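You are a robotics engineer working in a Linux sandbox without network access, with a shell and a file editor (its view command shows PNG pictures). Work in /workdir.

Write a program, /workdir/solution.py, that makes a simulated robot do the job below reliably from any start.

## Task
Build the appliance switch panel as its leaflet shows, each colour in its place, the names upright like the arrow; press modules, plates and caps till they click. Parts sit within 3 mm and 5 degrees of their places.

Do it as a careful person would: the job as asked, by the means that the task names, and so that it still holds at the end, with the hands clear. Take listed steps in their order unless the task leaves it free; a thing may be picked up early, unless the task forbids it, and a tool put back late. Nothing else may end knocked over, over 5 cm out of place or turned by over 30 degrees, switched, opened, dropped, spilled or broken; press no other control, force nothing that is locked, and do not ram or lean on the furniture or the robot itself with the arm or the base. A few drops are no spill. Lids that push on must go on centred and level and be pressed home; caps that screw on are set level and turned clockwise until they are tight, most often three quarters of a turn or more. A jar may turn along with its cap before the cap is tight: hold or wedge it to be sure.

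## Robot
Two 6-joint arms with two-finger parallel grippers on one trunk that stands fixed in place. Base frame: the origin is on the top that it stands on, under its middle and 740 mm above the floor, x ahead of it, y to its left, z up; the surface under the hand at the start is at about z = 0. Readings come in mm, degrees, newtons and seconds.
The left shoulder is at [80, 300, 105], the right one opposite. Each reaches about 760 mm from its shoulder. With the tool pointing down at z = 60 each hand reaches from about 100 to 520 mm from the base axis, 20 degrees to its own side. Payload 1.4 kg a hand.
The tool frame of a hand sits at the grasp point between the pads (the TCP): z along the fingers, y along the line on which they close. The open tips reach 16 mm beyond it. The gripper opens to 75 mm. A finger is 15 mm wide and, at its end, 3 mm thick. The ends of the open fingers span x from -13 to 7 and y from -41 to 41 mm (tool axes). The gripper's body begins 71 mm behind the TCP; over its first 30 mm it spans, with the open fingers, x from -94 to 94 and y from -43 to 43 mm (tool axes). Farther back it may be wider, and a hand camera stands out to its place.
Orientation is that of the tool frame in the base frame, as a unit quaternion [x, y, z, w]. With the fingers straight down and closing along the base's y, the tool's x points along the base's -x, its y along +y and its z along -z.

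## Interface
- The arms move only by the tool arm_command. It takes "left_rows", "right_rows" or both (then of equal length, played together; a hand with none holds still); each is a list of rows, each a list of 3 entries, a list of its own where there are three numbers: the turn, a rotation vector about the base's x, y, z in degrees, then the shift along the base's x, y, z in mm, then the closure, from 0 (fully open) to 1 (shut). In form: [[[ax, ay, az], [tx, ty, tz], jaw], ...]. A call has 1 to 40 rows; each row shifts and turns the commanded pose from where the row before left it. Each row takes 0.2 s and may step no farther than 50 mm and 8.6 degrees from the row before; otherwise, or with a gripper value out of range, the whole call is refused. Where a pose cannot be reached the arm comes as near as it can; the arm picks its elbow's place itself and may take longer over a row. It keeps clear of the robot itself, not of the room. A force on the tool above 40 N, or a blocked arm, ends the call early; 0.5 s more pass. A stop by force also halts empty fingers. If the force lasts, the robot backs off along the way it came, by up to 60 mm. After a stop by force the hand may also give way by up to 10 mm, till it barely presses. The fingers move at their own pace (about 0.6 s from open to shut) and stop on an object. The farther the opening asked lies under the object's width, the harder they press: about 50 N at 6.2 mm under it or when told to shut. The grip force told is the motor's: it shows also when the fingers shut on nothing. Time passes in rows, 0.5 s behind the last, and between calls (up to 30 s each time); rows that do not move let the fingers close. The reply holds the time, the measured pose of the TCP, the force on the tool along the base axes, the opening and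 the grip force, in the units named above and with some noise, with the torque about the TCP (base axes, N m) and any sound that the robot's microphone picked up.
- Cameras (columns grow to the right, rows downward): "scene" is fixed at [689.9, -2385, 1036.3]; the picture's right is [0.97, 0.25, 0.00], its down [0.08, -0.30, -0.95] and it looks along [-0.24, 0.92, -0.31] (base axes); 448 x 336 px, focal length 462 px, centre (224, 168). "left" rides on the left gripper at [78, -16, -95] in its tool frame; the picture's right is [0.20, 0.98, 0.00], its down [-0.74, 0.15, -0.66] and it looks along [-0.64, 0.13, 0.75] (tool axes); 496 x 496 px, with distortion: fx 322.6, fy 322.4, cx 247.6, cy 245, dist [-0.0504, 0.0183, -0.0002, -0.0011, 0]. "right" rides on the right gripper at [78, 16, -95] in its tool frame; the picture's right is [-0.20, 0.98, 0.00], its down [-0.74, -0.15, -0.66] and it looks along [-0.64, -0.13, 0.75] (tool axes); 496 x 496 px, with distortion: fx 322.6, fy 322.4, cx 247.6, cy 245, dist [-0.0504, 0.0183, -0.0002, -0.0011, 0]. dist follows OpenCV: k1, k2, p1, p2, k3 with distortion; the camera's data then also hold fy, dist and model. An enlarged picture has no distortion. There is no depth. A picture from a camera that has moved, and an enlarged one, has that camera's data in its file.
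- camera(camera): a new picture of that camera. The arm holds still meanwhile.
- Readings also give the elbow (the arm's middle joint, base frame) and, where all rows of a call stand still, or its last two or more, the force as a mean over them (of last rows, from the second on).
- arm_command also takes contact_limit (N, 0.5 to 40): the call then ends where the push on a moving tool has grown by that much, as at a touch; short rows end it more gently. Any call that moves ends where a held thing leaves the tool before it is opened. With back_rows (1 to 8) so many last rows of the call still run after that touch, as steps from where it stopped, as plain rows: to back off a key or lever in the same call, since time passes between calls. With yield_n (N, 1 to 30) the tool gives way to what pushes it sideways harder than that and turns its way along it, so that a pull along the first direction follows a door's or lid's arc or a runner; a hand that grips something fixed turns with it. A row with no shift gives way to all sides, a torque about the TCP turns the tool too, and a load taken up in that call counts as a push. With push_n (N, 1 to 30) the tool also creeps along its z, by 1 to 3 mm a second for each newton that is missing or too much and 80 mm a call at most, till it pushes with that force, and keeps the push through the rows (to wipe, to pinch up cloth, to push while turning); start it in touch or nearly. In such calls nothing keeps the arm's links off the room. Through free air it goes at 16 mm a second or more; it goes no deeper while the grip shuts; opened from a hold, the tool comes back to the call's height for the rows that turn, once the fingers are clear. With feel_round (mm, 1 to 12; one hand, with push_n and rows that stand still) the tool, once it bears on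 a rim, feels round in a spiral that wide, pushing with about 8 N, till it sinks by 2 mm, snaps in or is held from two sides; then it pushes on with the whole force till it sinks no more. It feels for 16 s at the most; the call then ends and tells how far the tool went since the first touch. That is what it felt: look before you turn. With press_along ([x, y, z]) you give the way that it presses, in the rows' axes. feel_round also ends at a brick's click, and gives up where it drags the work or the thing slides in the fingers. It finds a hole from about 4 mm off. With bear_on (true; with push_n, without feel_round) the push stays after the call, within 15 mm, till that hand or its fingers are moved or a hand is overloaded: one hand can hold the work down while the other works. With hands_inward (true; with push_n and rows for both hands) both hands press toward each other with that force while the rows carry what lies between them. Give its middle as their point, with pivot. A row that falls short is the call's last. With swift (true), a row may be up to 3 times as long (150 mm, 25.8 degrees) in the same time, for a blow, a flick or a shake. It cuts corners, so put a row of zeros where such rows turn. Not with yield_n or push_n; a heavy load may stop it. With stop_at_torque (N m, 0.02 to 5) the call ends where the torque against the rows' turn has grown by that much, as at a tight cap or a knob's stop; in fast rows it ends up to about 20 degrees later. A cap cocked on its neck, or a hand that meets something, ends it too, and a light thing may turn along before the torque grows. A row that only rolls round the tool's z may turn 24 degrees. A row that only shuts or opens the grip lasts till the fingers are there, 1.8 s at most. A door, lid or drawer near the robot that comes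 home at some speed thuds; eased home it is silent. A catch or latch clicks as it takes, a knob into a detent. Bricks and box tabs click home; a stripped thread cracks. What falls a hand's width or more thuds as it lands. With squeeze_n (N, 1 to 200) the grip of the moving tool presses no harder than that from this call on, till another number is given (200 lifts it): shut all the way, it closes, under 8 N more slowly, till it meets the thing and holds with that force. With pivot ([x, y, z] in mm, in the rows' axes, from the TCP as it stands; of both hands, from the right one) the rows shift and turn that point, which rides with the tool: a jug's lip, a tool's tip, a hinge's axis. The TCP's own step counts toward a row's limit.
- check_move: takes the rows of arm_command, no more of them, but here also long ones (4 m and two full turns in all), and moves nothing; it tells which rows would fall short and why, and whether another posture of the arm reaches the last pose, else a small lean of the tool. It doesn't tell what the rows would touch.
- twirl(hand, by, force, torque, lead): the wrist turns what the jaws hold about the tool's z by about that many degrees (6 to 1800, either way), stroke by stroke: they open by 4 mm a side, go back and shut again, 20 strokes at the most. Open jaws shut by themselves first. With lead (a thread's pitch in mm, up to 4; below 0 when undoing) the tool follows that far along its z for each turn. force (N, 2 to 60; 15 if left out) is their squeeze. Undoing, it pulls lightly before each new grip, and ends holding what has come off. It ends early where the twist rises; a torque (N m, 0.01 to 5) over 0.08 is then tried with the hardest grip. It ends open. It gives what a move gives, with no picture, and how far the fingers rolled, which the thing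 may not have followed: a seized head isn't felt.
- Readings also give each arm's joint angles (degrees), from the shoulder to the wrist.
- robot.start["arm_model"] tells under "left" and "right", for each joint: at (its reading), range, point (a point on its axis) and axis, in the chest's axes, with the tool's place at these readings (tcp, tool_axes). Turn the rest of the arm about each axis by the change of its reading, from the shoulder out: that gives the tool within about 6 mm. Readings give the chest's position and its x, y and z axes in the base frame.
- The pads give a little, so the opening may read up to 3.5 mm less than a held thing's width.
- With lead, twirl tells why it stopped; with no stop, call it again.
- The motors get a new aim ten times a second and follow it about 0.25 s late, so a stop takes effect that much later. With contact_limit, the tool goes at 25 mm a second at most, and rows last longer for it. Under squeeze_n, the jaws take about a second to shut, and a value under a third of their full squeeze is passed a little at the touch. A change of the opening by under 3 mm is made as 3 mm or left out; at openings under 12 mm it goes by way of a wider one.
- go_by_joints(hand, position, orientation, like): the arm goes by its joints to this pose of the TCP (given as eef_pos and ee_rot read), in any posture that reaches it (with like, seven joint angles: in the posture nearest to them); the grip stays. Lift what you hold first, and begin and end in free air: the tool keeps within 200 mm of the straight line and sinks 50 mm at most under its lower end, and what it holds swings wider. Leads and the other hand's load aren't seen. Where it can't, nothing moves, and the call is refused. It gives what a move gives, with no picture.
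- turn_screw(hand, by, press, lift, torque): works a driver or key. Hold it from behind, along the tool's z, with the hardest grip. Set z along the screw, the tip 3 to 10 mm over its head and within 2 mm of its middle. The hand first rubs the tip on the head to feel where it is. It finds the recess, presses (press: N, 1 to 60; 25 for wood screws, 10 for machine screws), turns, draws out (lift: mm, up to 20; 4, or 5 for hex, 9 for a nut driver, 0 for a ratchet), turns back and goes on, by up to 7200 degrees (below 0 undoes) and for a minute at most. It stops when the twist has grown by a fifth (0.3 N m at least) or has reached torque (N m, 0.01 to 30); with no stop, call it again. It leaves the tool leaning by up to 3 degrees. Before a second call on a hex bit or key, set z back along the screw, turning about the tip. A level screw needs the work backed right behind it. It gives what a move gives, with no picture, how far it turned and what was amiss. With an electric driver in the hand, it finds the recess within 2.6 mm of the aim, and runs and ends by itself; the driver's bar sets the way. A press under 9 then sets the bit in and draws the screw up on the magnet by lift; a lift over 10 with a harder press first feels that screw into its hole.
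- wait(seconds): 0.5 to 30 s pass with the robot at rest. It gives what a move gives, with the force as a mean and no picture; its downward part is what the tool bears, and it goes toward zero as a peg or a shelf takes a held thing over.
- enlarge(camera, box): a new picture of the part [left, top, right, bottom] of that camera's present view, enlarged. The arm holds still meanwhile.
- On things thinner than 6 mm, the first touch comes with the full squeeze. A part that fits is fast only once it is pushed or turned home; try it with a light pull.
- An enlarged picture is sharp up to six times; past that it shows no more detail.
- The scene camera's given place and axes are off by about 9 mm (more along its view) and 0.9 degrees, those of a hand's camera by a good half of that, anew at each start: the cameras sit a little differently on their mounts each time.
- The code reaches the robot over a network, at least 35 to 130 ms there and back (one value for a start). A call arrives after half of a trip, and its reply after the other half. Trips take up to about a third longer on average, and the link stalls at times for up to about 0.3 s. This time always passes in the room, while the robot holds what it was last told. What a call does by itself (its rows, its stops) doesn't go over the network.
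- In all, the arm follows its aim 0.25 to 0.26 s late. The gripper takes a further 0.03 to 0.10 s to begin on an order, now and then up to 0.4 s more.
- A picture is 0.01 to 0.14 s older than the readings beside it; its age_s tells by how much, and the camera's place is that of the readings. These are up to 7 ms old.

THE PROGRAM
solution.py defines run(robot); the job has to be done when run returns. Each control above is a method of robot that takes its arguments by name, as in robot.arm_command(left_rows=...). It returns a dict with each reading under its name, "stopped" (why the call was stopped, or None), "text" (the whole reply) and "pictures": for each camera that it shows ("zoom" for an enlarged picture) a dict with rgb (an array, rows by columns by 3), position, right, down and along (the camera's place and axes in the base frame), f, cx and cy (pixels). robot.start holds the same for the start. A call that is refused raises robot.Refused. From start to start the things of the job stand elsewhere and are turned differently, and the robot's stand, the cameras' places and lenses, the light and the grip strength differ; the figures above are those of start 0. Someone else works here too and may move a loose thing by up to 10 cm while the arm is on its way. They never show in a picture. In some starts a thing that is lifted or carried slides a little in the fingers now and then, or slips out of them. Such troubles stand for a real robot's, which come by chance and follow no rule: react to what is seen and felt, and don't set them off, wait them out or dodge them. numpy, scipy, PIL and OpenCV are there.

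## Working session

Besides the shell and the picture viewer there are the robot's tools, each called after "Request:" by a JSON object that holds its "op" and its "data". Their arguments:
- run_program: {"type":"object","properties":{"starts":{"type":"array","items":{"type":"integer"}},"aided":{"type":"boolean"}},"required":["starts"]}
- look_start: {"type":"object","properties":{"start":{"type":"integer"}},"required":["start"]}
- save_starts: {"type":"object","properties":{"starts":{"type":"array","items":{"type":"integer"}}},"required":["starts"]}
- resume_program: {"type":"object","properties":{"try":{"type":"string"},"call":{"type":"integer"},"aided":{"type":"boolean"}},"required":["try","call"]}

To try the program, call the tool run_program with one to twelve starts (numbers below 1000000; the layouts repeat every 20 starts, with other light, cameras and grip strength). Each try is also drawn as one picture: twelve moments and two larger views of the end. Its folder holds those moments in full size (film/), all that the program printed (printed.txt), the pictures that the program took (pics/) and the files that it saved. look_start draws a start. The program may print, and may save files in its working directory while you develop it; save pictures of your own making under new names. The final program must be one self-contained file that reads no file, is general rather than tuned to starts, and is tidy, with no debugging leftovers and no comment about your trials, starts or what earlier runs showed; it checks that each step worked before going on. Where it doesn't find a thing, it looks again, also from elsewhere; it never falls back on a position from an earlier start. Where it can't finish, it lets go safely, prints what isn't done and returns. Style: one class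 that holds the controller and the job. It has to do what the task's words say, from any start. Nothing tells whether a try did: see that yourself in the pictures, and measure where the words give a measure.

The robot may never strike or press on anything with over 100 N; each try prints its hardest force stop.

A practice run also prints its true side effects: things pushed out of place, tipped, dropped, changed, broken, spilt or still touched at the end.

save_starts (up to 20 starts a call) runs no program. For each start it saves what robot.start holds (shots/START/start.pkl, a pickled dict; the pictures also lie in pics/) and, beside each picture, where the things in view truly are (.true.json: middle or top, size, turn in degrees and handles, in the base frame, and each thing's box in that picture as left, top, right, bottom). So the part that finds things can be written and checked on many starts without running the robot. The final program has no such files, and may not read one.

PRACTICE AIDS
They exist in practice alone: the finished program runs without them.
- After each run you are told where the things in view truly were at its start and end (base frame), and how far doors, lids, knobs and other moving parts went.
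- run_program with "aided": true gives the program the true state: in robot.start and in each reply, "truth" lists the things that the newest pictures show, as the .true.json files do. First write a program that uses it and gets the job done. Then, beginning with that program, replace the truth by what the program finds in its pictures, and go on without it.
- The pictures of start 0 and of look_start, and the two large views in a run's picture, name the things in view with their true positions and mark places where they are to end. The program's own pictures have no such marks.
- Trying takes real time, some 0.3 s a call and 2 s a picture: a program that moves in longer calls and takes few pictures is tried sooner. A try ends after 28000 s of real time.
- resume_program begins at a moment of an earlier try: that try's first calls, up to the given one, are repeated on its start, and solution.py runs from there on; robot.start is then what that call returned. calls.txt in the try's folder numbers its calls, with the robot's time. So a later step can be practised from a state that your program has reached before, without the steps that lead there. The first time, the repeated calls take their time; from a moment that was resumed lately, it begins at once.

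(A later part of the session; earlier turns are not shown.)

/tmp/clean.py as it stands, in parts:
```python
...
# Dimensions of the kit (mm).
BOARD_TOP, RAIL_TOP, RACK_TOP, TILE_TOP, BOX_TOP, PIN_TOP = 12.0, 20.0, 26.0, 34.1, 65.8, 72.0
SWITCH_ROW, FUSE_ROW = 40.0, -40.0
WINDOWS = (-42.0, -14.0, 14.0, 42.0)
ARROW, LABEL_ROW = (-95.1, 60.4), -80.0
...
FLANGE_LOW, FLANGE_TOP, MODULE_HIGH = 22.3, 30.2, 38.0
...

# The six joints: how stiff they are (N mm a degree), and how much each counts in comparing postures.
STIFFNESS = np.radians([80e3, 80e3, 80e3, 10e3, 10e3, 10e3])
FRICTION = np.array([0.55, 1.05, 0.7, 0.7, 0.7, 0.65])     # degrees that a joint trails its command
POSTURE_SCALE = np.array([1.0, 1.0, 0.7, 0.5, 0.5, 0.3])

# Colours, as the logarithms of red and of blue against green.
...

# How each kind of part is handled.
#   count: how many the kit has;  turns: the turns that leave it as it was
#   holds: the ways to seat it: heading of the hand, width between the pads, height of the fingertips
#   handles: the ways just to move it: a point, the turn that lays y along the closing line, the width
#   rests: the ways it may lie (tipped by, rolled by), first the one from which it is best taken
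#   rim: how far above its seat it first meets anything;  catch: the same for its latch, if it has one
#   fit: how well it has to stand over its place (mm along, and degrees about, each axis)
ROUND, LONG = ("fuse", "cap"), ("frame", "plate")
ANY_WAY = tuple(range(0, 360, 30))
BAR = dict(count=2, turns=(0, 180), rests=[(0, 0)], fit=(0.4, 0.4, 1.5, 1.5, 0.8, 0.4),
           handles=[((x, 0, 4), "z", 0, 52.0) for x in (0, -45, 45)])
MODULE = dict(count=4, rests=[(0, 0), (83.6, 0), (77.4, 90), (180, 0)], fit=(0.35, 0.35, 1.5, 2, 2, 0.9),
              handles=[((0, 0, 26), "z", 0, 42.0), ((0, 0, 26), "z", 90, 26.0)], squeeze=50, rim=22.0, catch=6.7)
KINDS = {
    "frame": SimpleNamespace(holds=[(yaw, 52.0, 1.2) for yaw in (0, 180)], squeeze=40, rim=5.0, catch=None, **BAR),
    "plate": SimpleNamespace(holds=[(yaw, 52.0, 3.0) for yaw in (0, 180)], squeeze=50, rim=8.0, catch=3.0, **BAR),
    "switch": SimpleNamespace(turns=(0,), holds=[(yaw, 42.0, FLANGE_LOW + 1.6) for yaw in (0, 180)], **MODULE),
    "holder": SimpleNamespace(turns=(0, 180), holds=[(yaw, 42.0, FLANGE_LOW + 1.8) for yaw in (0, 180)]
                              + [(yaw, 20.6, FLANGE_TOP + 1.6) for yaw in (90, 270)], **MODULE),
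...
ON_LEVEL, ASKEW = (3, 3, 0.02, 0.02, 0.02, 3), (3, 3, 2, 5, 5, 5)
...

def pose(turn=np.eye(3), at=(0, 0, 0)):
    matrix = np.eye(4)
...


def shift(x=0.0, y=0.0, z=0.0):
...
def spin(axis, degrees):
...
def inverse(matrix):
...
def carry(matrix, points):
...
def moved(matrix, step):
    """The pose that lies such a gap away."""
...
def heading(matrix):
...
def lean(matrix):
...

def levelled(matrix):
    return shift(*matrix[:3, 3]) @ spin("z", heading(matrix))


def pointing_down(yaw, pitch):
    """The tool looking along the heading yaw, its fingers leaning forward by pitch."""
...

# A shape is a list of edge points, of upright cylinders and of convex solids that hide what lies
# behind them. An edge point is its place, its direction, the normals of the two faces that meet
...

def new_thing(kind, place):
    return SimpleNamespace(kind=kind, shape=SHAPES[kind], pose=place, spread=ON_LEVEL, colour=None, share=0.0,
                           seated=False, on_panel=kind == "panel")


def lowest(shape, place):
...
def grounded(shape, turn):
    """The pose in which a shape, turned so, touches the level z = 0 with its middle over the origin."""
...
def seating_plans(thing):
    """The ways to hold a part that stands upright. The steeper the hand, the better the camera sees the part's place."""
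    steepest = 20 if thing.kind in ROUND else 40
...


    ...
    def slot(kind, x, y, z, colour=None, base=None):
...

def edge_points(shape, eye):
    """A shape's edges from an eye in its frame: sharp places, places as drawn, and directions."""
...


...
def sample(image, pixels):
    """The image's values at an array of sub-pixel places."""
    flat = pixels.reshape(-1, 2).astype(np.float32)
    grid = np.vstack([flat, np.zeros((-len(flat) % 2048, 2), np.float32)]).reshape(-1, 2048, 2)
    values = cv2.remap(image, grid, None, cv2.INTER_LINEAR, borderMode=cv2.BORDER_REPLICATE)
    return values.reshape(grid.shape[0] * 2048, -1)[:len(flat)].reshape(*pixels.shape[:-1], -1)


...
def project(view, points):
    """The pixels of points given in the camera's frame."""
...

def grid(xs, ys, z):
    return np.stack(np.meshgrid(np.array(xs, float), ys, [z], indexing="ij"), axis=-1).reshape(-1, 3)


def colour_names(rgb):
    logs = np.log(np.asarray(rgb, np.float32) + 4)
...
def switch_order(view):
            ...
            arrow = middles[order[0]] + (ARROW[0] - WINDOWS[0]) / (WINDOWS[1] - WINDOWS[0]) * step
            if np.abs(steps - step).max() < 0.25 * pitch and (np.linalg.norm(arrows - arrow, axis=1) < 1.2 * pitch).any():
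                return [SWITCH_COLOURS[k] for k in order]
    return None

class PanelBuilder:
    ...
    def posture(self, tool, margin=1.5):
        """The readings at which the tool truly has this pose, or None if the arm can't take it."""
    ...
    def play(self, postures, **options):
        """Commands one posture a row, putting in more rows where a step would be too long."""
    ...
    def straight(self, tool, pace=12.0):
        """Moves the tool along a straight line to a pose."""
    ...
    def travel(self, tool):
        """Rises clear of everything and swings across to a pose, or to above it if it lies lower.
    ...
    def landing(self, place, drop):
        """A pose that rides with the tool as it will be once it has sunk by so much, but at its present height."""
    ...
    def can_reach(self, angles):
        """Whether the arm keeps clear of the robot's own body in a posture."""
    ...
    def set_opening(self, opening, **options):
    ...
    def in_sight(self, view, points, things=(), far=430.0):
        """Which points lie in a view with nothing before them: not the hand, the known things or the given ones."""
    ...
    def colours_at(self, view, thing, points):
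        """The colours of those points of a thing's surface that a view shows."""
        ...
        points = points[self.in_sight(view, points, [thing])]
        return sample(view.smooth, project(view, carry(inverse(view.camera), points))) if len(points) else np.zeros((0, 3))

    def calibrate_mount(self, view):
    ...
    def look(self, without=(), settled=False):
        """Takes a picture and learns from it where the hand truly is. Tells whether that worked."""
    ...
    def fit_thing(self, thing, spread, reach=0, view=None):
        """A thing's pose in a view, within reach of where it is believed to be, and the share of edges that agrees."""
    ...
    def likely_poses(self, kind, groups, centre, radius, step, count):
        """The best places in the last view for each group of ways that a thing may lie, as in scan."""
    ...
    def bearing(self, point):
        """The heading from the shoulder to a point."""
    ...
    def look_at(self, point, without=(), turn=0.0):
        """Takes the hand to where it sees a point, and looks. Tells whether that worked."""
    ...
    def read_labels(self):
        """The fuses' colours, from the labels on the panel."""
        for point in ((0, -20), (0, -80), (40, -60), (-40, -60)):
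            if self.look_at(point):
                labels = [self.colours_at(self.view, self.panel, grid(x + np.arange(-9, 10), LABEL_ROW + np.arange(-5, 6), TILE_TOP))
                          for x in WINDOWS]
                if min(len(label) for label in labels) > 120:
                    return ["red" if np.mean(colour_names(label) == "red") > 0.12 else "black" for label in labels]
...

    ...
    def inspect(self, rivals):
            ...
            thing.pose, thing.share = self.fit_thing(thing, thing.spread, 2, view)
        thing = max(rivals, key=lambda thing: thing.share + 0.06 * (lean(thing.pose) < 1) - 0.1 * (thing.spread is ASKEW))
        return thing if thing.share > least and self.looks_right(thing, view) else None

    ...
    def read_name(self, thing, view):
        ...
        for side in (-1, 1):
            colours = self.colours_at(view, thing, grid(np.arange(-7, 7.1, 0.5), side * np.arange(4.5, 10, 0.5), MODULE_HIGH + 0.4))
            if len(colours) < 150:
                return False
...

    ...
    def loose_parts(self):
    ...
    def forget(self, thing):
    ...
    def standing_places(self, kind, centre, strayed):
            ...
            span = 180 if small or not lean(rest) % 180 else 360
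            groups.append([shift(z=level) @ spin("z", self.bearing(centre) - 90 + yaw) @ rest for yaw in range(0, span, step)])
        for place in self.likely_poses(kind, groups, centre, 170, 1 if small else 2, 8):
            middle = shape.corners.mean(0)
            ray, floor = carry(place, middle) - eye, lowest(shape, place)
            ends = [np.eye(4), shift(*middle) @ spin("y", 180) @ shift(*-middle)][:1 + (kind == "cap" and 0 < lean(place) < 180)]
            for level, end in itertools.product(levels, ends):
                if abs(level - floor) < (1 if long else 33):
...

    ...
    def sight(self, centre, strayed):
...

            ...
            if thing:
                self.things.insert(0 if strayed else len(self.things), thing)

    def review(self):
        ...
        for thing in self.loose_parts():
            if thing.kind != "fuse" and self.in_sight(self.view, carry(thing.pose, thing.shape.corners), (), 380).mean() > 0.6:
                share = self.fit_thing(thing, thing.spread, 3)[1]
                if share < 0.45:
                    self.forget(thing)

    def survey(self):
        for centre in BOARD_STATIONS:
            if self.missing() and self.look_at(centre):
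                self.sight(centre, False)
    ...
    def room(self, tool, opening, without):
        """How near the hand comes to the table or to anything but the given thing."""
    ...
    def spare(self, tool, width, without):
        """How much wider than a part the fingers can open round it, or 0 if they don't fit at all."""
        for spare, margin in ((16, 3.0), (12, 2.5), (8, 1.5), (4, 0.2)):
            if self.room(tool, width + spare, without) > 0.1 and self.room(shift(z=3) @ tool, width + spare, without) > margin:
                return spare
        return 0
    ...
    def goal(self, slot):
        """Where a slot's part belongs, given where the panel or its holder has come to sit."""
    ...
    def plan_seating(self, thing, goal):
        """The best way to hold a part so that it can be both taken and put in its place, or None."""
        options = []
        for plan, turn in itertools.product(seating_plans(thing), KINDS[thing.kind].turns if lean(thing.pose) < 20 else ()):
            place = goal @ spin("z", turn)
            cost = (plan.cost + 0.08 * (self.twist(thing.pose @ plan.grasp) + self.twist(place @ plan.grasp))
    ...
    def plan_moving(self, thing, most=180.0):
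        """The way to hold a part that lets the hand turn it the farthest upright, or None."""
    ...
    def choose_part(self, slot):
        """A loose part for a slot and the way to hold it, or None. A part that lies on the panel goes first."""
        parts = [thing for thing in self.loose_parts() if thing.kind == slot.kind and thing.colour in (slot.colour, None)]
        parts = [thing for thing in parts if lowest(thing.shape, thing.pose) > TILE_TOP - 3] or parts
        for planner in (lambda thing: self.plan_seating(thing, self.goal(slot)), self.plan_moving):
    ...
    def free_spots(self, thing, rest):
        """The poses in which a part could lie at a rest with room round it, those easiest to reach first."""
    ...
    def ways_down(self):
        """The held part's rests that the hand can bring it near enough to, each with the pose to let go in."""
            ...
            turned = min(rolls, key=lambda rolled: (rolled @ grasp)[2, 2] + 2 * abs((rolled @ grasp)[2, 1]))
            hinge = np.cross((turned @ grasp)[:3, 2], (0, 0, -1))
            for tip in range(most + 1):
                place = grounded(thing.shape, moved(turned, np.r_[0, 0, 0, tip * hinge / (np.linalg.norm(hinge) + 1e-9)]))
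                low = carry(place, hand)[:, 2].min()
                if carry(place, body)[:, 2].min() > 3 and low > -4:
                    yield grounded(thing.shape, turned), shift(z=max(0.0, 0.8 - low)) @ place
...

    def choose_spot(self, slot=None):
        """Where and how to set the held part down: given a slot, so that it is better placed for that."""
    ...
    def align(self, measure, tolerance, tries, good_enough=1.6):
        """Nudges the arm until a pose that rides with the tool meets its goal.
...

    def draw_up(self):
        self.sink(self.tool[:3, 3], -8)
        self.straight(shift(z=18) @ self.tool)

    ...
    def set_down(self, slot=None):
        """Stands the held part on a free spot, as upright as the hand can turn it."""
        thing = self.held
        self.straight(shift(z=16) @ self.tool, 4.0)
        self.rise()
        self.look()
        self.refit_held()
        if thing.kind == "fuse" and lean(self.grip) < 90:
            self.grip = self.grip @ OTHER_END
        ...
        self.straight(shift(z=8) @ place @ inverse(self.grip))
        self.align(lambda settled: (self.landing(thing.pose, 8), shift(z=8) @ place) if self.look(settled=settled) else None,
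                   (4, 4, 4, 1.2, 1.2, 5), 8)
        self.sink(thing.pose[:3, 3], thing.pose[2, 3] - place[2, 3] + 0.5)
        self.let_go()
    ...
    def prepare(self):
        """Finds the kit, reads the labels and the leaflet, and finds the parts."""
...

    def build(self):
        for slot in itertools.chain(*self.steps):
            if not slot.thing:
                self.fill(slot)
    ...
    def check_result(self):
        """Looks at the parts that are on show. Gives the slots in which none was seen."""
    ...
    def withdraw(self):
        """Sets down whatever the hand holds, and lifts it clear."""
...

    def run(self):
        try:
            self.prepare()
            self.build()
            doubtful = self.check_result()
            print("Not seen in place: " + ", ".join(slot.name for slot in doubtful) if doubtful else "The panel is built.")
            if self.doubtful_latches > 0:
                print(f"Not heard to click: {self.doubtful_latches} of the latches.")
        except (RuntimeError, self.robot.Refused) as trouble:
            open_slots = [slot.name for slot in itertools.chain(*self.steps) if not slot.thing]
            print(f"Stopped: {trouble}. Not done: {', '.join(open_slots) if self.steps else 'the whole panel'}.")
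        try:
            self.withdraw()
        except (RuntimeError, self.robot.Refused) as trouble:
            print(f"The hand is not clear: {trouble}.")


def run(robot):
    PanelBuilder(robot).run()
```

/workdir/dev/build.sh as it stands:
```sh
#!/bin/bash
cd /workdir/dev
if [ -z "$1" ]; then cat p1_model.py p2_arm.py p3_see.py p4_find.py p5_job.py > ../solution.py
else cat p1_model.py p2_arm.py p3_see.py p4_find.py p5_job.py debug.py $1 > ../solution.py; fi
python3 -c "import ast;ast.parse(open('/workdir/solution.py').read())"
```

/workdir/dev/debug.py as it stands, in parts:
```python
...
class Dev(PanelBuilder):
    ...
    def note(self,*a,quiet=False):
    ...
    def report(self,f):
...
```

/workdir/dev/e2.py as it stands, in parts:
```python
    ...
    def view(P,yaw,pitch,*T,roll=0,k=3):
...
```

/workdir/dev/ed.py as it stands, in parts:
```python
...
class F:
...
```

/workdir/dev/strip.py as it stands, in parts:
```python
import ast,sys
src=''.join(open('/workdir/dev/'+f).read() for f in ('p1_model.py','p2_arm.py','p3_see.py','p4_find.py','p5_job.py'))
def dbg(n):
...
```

View /tmp/m.png

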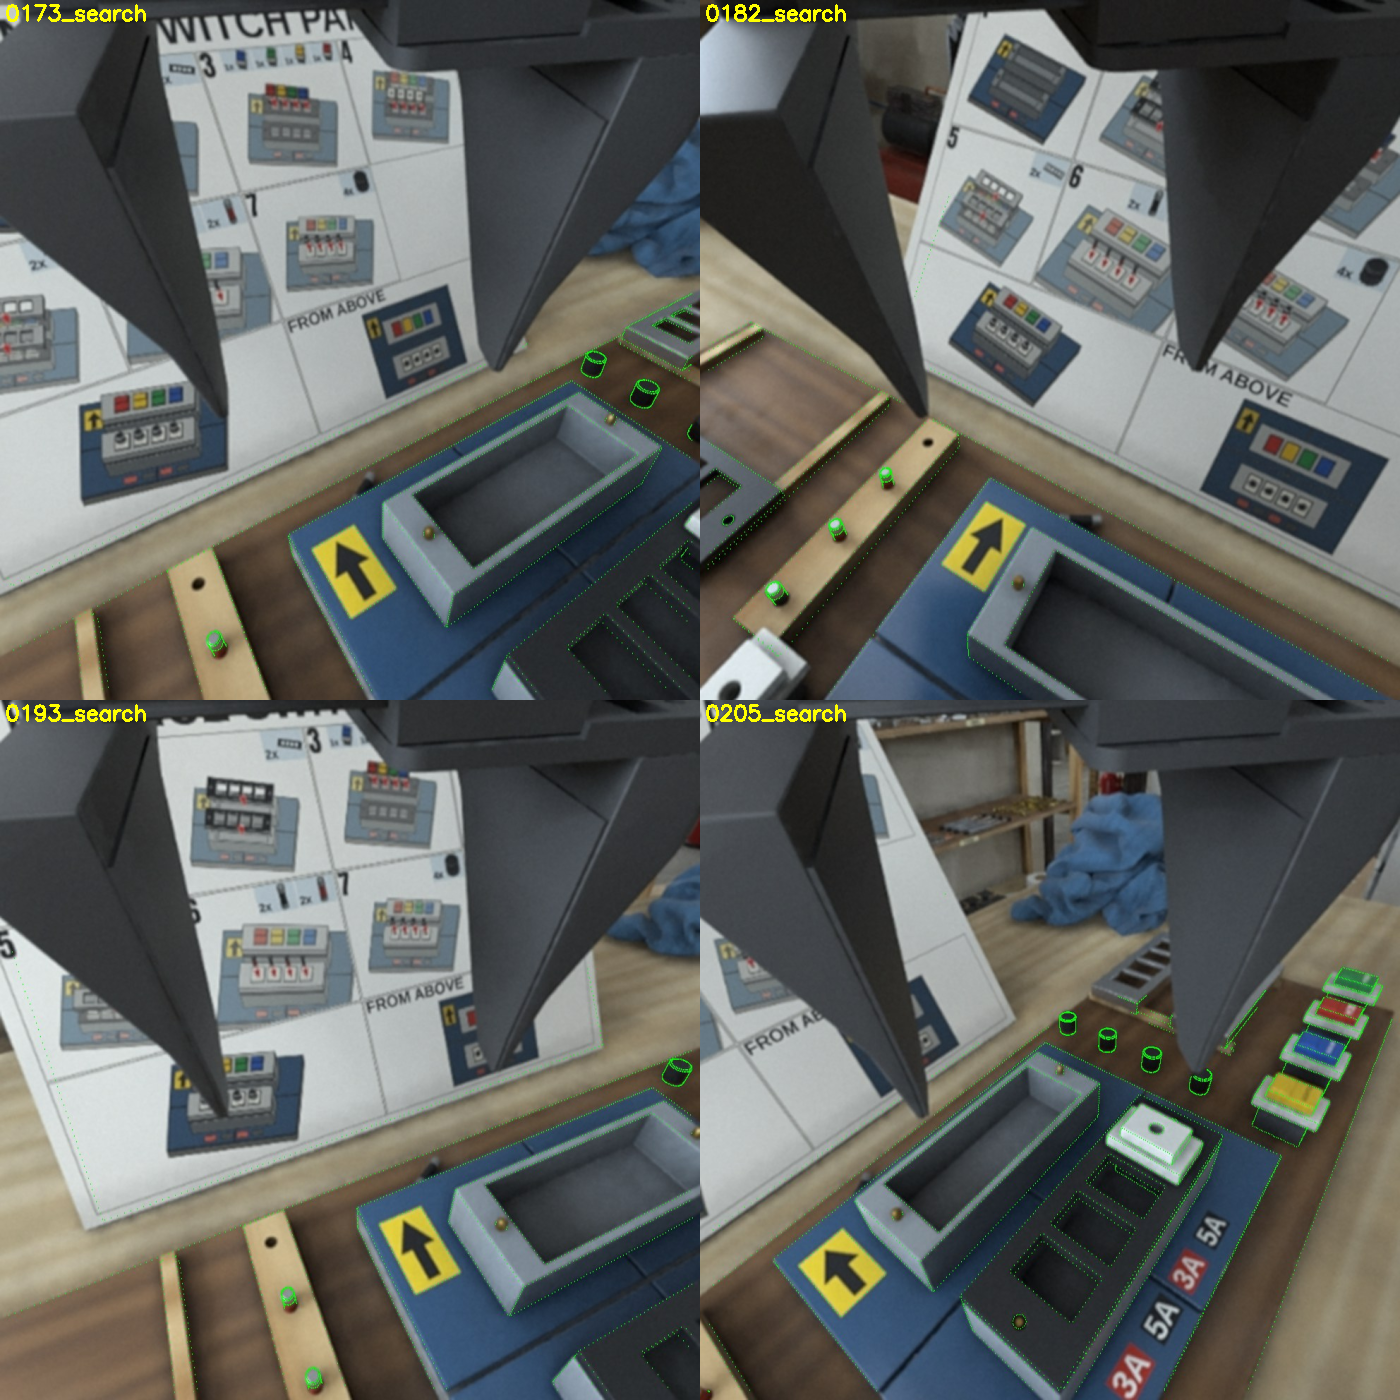

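```bash
cd /workdir/dev; cat > /tmp/e.py <<'EOF'
from ed import F
f=F('p1_model.py')
f.rep('BOARD_TOP, RAIL_TOP, RACK_TOP, TILE_TOP, BOX_TOP, PIN_TOP = 12.0, 20.0, 26.0, 34.1, 65.8, 72.0','BOARD_TOP, RAIL_TOP, RACK_TOP, TILE_TOP, BOX_TOP = 12.0, 20.0, 26.0, 34.1, 65.8')
f.rep('''def levelled(matrix):
    return shift(*matrix[:3, 3]) @ spin("z", heading(matrix))


''','')
f.rep('"""The ways to hold a part that stands upright. The steeper the hand, the better the camera sees the part\'s place."""','"""The ways to hold a part that stands upright. The steeper the hand, the better its place is seen."""')
f.rep('''            if np.abs(steps - step).max() < 0.25 * pitch and (np.linalg.norm(arrows - arrow, axis=1) < 1.2 * pitch).any():
''','''            even = np.abs(steps - step).max() < 0.25 * pitch
            if even and (np.linalg.norm(arrows - arrow, axis=1) < 1.2 * pitch).any():
''')
f.rep('#   rests: the ways it may lie (tipped by, rolled by), first the one from which it is best taken\n','#   rests: the ways it may lie (tipped by, rolled by), upright first;  squeeze: the grip\'s force (N)\n')
f.rep('''# The six joints: how stiff they are (N mm a degree), and how much each counts in comparing postures.
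STIFFNESS = np.radians([80e3, 80e3, 80e3, 10e3, 10e3, 10e3])
FRICTION = np.array([0.55, 1.05, 0.7, 0.7, 0.7, 0.65])     # degrees that a joint trails its command
POSTURE_SCALE = np.array([1.0, 1.0, 0.7, 0.5, 0.5, 0.3])
''','''# The six joints, from the shoulder out.
STIFFNESS = np.radians([80e3, 80e3, 80e3, 10e3, 10e3, 10e3])    # N mm a degree
FRICTION = np.array([0.55, 1.05, 0.7, 0.7, 0.7, 0.65])          # degrees that a joint trails its command
POSTURE_SCALE = np.array([1.0, 1.0, 0.7, 0.5, 0.5, 0.3])        # how much each counts in comparing postures
''')
f.rep('''ROUND, LONG = ("fuse", "cap"), ("frame", "plate")
ANY_WAY = tuple(range(0, 360, 30))
BAR''','''BAR''')
f.rep('''# How each kind of part is handled.
''','''ROUND, LONG = ("fuse", "cap"), ("frame", "plate")
ANY_WAY = tuple(range(0, 360, 30))

# How each kind of part is handled.
''')
f.rep('''    grid = np.vstack([flat, np.zeros((-len(flat) % 2048, 2), np.float32)]).reshape(-1, 2048, 2)
    values = cv2.remap(image, grid, None, cv2.INTER_LINEAR, borderMode=cv2.BORDER_REPLICATE)
    return values.reshape(grid.shape[0] * 2048, -1)[:len(flat)].reshape(*pixels.shape[:-1], -1)
''','''    padded = np.vstack([flat, np.zeros((-len(flat) % 2048, 2), np.float32)]).reshape(-1, 2048, 2)
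    values = cv2.remap(image, padded, None, cv2.INTER_LINEAR, borderMode=cv2.BORDER_REPLICATE)
    return values.reshape(len(padded) * 2048, -1)[:len(flat)].reshape(*pixels.shape[:-1], -1)
''')
# section headings, and grid among the geometry helpers
g='''def grid(xs, ys, z):
    return np.stack(np.meshgrid(np.array(xs, float), ys, [z], indexing="ij"), axis=-1).reshape(-1, 3)


'''
f.rep(g,'')
f.rep('''# A shape is a list of edge points, of upright''',g+'''# ---------------------------------------------------------------------- shapes
# A shape is a list of edge points, of upright''')
f.rep('def pose(turn=np.eye(3), at=(0, 0, 0)):','# ---------------------------------------------------------------------- poses\n\ndef pose(turn=np.eye(3), at=(0, 0, 0)):')
f.rep('def new_thing(kind, place):\n','# ---------------------------------------------------------------------- things, grips and slots\n\ndef new_thing(kind, place):\n    """Something of the kit. share tells how many of its edges a picture bore out; spread, how a fit may move it."""\n')
f.rep('def edge_points(shape, eye):','# ---------------------------------------------------------------------- pictures\n\ndef edge_points(shape, eye):')
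f.s=f.s.rstrip('\n')+'\n\n'
f.save()

f=F('p3_see.py')
f.rep('''        return sample(view.smooth, project(view, carry(inverse(view.camera), points))) if len(points) else np.zeros((0, 3))
''','''        if not len(points):
            return np.zeros((0, 3))
        return sample(view.smooth, project(view, carry(inverse(view.camera), points)))
''')
f.save()

f=F('p4_find.py')
f.rep('''        for point in ((0, -20), (0, -80), (40, -60), (-40, -60)):
            if self.look_at(point):
                labels = [self.colours_at(self.view, self.panel, grid(x + np.arange(-9, 10), LABEL_ROW + np.arange(-5, 6), TILE_TOP))
                          for x in WINDOWS]
''','''        patch = grid(range(-9, 10), range(-5, 6), 0)
        for point in ((0, -20), (0, -80), (40, -60), (-40, -60)):
            if self.look_at(point):
                labels = [self.colours_at(self.view, self.panel, patch + (x, LABEL_ROW, TILE_TOP)) for x in WINDOWS]
''')
f.rep('''        thing = max(rivals, key=lambda thing: thing.share + 0.06 * (lean(thing.pose) < 1) - 0.1 * (thing.spread is ASKEW))
''','''        thing = max(rivals, key=lambda one: one.share + 0.06 * (lean(one.pose) < 1) - 0.1 * (one.spread is ASKEW))
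''')
f.rep('''            colours = self.colours_at(view, thing, grid(np.arange(-7, 7.1, 0.5), side * np.arange(4.5, 10, 0.5), MODULE_HIGH + 0.4))
''','''            half = grid(np.arange(-7, 7.1, 0.5), side * np.arange(4.5, 10, 0.5), MODULE_HIGH + 0.4)
            colours = self.colours_at(view, thing, half)
''')
f.rep('''            groups.append([shift(z=level) @ spin("z", self.bearing(centre) - 90 + yaw) @ rest for yaw in range(0, span, step)])
        for place in self.likely_poses(kind, groups, centre, 170, 1 if small else 2, 8):
            middle = shape.corners.mean(0)
            ray, floor = carry(place, middle) - eye, lowest(shape, place)
            ends = [np.eye(4), shift(*middle) @ spin("y", 180) @ shift(*-middle)][:1 + (kind == "cap" and 0 < lean(place) < 180)]
''','''            yaws = self.bearing(centre) - 90 + np.arange(0, span, step)
            groups.append([shift(z=level) @ spin("z", yaw) @ rest for yaw in yaws])
        middle = shape.corners.mean(0)
        reversal = shift(*middle) @ spin("y", 180) @ shift(*-middle)
        for place in self.likely_poses(kind, groups, centre, 170, 1 if small else 2, 8):
            ray, floor = carry(place, middle) - eye, lowest(shape, place)
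            ends = [np.eye(4), reversal] if kind == "cap" and 0 < lean(place) < 180 else [np.eye(4)]
''')
f.rep('''            if thing.kind != "fuse" and self.in_sight(self.view, carry(thing.pose, thing.shape.corners), (), 380).mean() > 0.6:
                share = self.fit_thing(thing, thing.spread, 3)[1]
                self.note("review", thing.kind, thing.pose[:2, 3].round(), share, quiet=share > 0.5)
                if share < 0.45:
                    self.forget(thing)
''','''            shown = self.in_sight(self.view, carry(thing.pose, thing.shape.corners), (), 380).mean()
            if thing.kind != "fuse" and shown > 0.6 and self.fit_thing(thing, thing.spread, 3)[1] < 0.45:
                self.note("review", thing.kind, thing.pose[:2, 3].round())
                self.forget(thing)
''')
f.rep('''                self.things.insert(0 if strayed else len(self.things), thing)
''','''                self.things.insert(0 if strayed else len(self.things), thing)      # a stray part is used first
''')
f.rep('''    def survey(self):
''','''    def survey(self):
        """Looks all over the board for the parts as they are laid out."""
''')
f.save()

f=F('p5_job.py')
f.rep('''            if self.room(tool, width + spare, without) > 0.1 and self.room(shift(z=3) @ tool, width + spare, without) > margin:
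''','''            opening = width + spare
            if self.room(tool, opening, without) > 0.1 and self.room(shift(z=3) @ tool, opening, without) > margin:
''')
f.rep('''        options = []
        for plan, turn in itertools.product(seating_plans(thing), KINDS[thing.kind].turns if lean(thing.pose) < 20 else ()):
''','''        if lean(thing.pose) >= 20:
            return None
        options = []
        for plan, turn in itertools.product(seating_plans(thing), KINDS[thing.kind].turns):
''')
f.rep('''        parts = [thing for thing in self.loose_parts() if thing.kind == slot.kind and thing.colour in (slot.colour, None)]
''','''        parts = [thing for thing in self.loose_parts() if (thing.kind, thing.colour) == (slot.kind, slot.colour)]
''')
f.rep('''            hinge = np.cross((turned @ grasp)[:3, 2], (0, 0, -1))
            for tip in range(most + 1):
                place = grounded(thing.shape, moved(turned, np.r_[0, 0, 0, tip * hinge / (np.linalg.norm(hinge) + 1e-9)]))
''','''            hinge = np.cross((turned @ grasp)[:3, 2], (0, 0, -1))
            hinge /= np.linalg.norm(hinge) + 1e-9
            for tip in range(most + 1):
                place = grounded(thing.shape, moved(turned, np.r_[0, 0, 0, tip * hinge]))
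''')
f.meth('choose_spot','''
    def can_set_down(self, tool):
        """Whether the hand can take a pose, and open there with room to spare."""
        angles, opening = self.posture(tool, 4), self.opening + 12
        return (angles is not None and self.posture(shift(z=20) @ tool, 3) is not None
                and self.room(tool, opening, self.held) >= 0.3 and self.room(shift(z=4) @ tool, opening, self.held) >= 3
                and self.can_reach(angles))

    def is_progress(self, slot, place):
        """Whether the held part, lying at a place, could be taken anew to be seated or at least stood upright."""
        thing, held_at = self.held, self.held.pose
        thing.pose = place
        plan = self.plan_seating(thing, self.goal(slot)) if lean(place) < 1 else self.plan_moving(thing, 54)
        thing.pose = held_at
        return plan is not None

    def choose_spot(self, slot=None):
        """The pose in which to let the held part go: given a slot, so that it is better placed for that."""
        for rest, release in self.ways_down():
            spots = (spot for spot in self.free_spots(self.held, rest)
                     if self.can_set_down(spot @ release @ inverse(self.grip)))
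            for spot in itertools.islice(spots, 60):
                if not slot or self.is_progress(slot, spot @ rest):
                    return spot @ release
        return self.choose_spot() if slot else None
''')
f.rep('''        self.align(lambda settled: (self.landing(thing.pose, 8), shift(z=8) @ place) if self.look(settled=settled) else None,
                   (4, 4, 4, 1.2, 1.2, 5), 8)
''','''        self.align(measure, (4, 4, 4, 1.2, 1.2, 5), 8)
''')
f.rep('''        """Stands the held part on a free spot, as upright as the hand can turn it."""
        thing = self.held
''','''        """Stands the held part on a free spot, as upright as the hand can turn it."""
        thing = self.held

        def measure(settled):
            return (self.landing(thing.pose, 8), shift(z=8) @ place) if self.look(settled=settled) else None

''')
f.meth('run','''
    def run(self):
        try:
            self.prepare()
            self.build()
            unseen = [slot.name for slot in self.check_result()]
            print(f"Not seen in place: {', '.join(unseen)}." if unseen else "The panel is built.")
            if self.doubtful_latches > 0:
                print(f"Not heard to click: {self.doubtful_latches} of the latches.")
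        except Exception as trouble:    # whatever stops the job, the hand still has to let go safely
            self.note(traceback.format_exc()[-220:])
            open_slots = [slot.name for slot in itertools.chain(*self.steps) if not slot.thing]
            undone = ", ".join(open_slots) or ("the last check" if self.steps else "the whole panel")
            print(f"Stopped: {trouble}. Not done: {undone}.")
        try:
            self.withdraw()
        except (RuntimeError, self.robot.Refused) as trouble:
            print(f"The hand is not clear: {trouble}.")
''')
f.rep('''    def build(self):
''','''    def build(self):
        """Fills the slots in the leaflet's order."""
''')
f.rep('''    def draw_up(self):
''','''    def draw_up(self):
        """Lifts the fingers out from between the parts, at first by the shoulder alone."""
''')
f.save()
EOF
PYTHONPATH=. python3 /tmp/e.py && python3 strip.py /tmp/clean.py && python3 g9.py | cut -c1-80 | tail -5; grep -n "colour" p4_find.py | head -20; python3 -m pyflakes /tmp/clean.py 2>&1 | head
```

```text
unused def __init__
1865 lines
red fuse 1 [-165.   63.] [ -0.  -0. -34.  -0.   0. -60.] 16 0 0.1
cap 4 [163.4 -22. ] [ -0.  -0. -23.  -0.   0. -30.] 16 0 0.1
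cap 3 [163.4  21. ] [ -0.  -0. -23.  -0.   0. -30.] 16 0 0.1
cap 2 [163.4  64. ] [  1.  -1. -23.  -1.  -5. -30.] 16 0 0.1
cap 1 [163.4 107. ] [ -0.  -3. -24.  -8.  -8. -90.] 16 0 0.4
56:        """The fuses' colours, from the labels on the panel."""
60:                labels = [self.colours_at(self.view, self.panel, patch + (x, LABEL_ROW, TILE_TOP)) for x in WINDOWS]
62:                    self.note("labels", [np.mean(colour_names(label) == "red").round(2) for label in labels], quiet=True)
63:                    return ["red" if np.mean(colour_names(label) == "red") > 0.12 else "black" for label in labels]
109:        """Whether a supposed part has the colours of its kind. Reads its own colour, and which way round it is."""
111:            colours = self.colours_at(view, thing, patch)
112:            return np.median(colours, axis=0) if len(colours) > 2 else np.full(3, np.nan)
121:            thing.colour = "red" if colour_names(body) == "red" else "black"
127:            colour = shade(grid(np.arange(-68, 69, 4), (-21, 21), top))
129:            colour = shade(np.vstack([grid((-4, 0, 4), (-12, -9, 9, 12), top), grid((-10.5, 10.5), (-8, 0, 8), 35.5),
131:        self.note("inspect", thing.kind, colour.round(), quiet=True)
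132:        if np.isnan(colour).any():
135:            thing.colour = str(colour_names(colour))
136:            return thing.colour in SWITCH_COLOURS and self.read_name(thing, view)
137:        return (colour_names(colour) in SWITCH_COLOURS) if thing.kind == "switch" else colour_names(colour) == "grey"
144:            colours = self.colours_at(view, thing, half)
145:            if len(colours) < 150:
147:            lettering.append(np.log(colours + 4).std(0).max())
148:        self.note("name", thing.colour, np.array(lettering), quiet=lettering[0] > 3 * lettering[1])
227:                self.note("found", thing.kind, thing.colour, to_twist(thing.pose).round(), thing.share, thing.spread is ASKEW, quiet=not strayed)
python3.13: No module named pyflakes
```

```bash
cd /workdir/dev; cat > /tmp/e.py <<'EOF'
from ed import F
f=F('p5_job.py')
f.rep('''        parts = [thing for thing in self.loose_parts() if (thing.kind, thing.colour) == (slot.kind, slot.colour)]
''','''        parts = [thing for thing in self.loose_parts()
                 if thing.kind == slot.kind and thing.colour in (slot.colour, None)]
''')
f.save()
EOF
PYTHONPATH=. python3 /tmp/e.py; cat > t8.py <<'EOF'
import os
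class Drop(Dev):
    drops={}
    def arrive(self,slot,turn):
        d=self.drops.pop(slot.name,None)
        if d is None: return super().arrive(slot,turn)
        x,y,z,yaw,ang=d
        self.straight(shift(z=16)@self.tool,4.)
        t=shift(x,y,z)@pointing_down(self.bearing((x,y))+yaw,ang)@shift(z=-16)
        self.travel(t);self.look();self.straight(t)
        t=self.held;self.held=None;self.set_opening(self.opening+14);self.play([self.joints]*5);self.held=t
        raise LookupError
    def go(self,names):
        self.prepare()
        for slot in itertools.chain(*self.steps):
            if slot.name in names:
                if slot.name in self.drops:
                    first=self.choose_part(slot)[0]
                    for t in self.loose_parts():
                        if t.kind==slot.kind and t is not first: t.colour='x'
                try: self.fill(slot);self.check_latches(slot)
                except RuntimeError as e:
                    self.note('FAILED',e);self.withdraw()
        self.look_at((0,0));self.overlay('end')
def run(robot):
    b=Drop(robot);n=int(os.getcwd().split('start')[-1].split('/')[0])%4 if 'start' in os.getcwd() else 0
    b.drops={0:{'black fuse 4':(60,-170,30,0,45),'cap 4':(100,-170,30,0,55)},
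             1:{'black fuse 4':(-135,30,55,0,40),'cap 4':(135,-40,60,20,55)},
             2:{'black fuse 4':(-60,-112,50,-40,40),'cap 4':(95,-20,70,0,55)},
             3:{'black fuse 4':(-95,-20,65,0,45),'cap 4':(190,-160,40,-30,55)}}[n]
    b.report(lambda:b.go(['frame 2','holder 4','black fuse 4','cap 4']))
EOF
./build.sh t8.py
```

```text
(no output)
```

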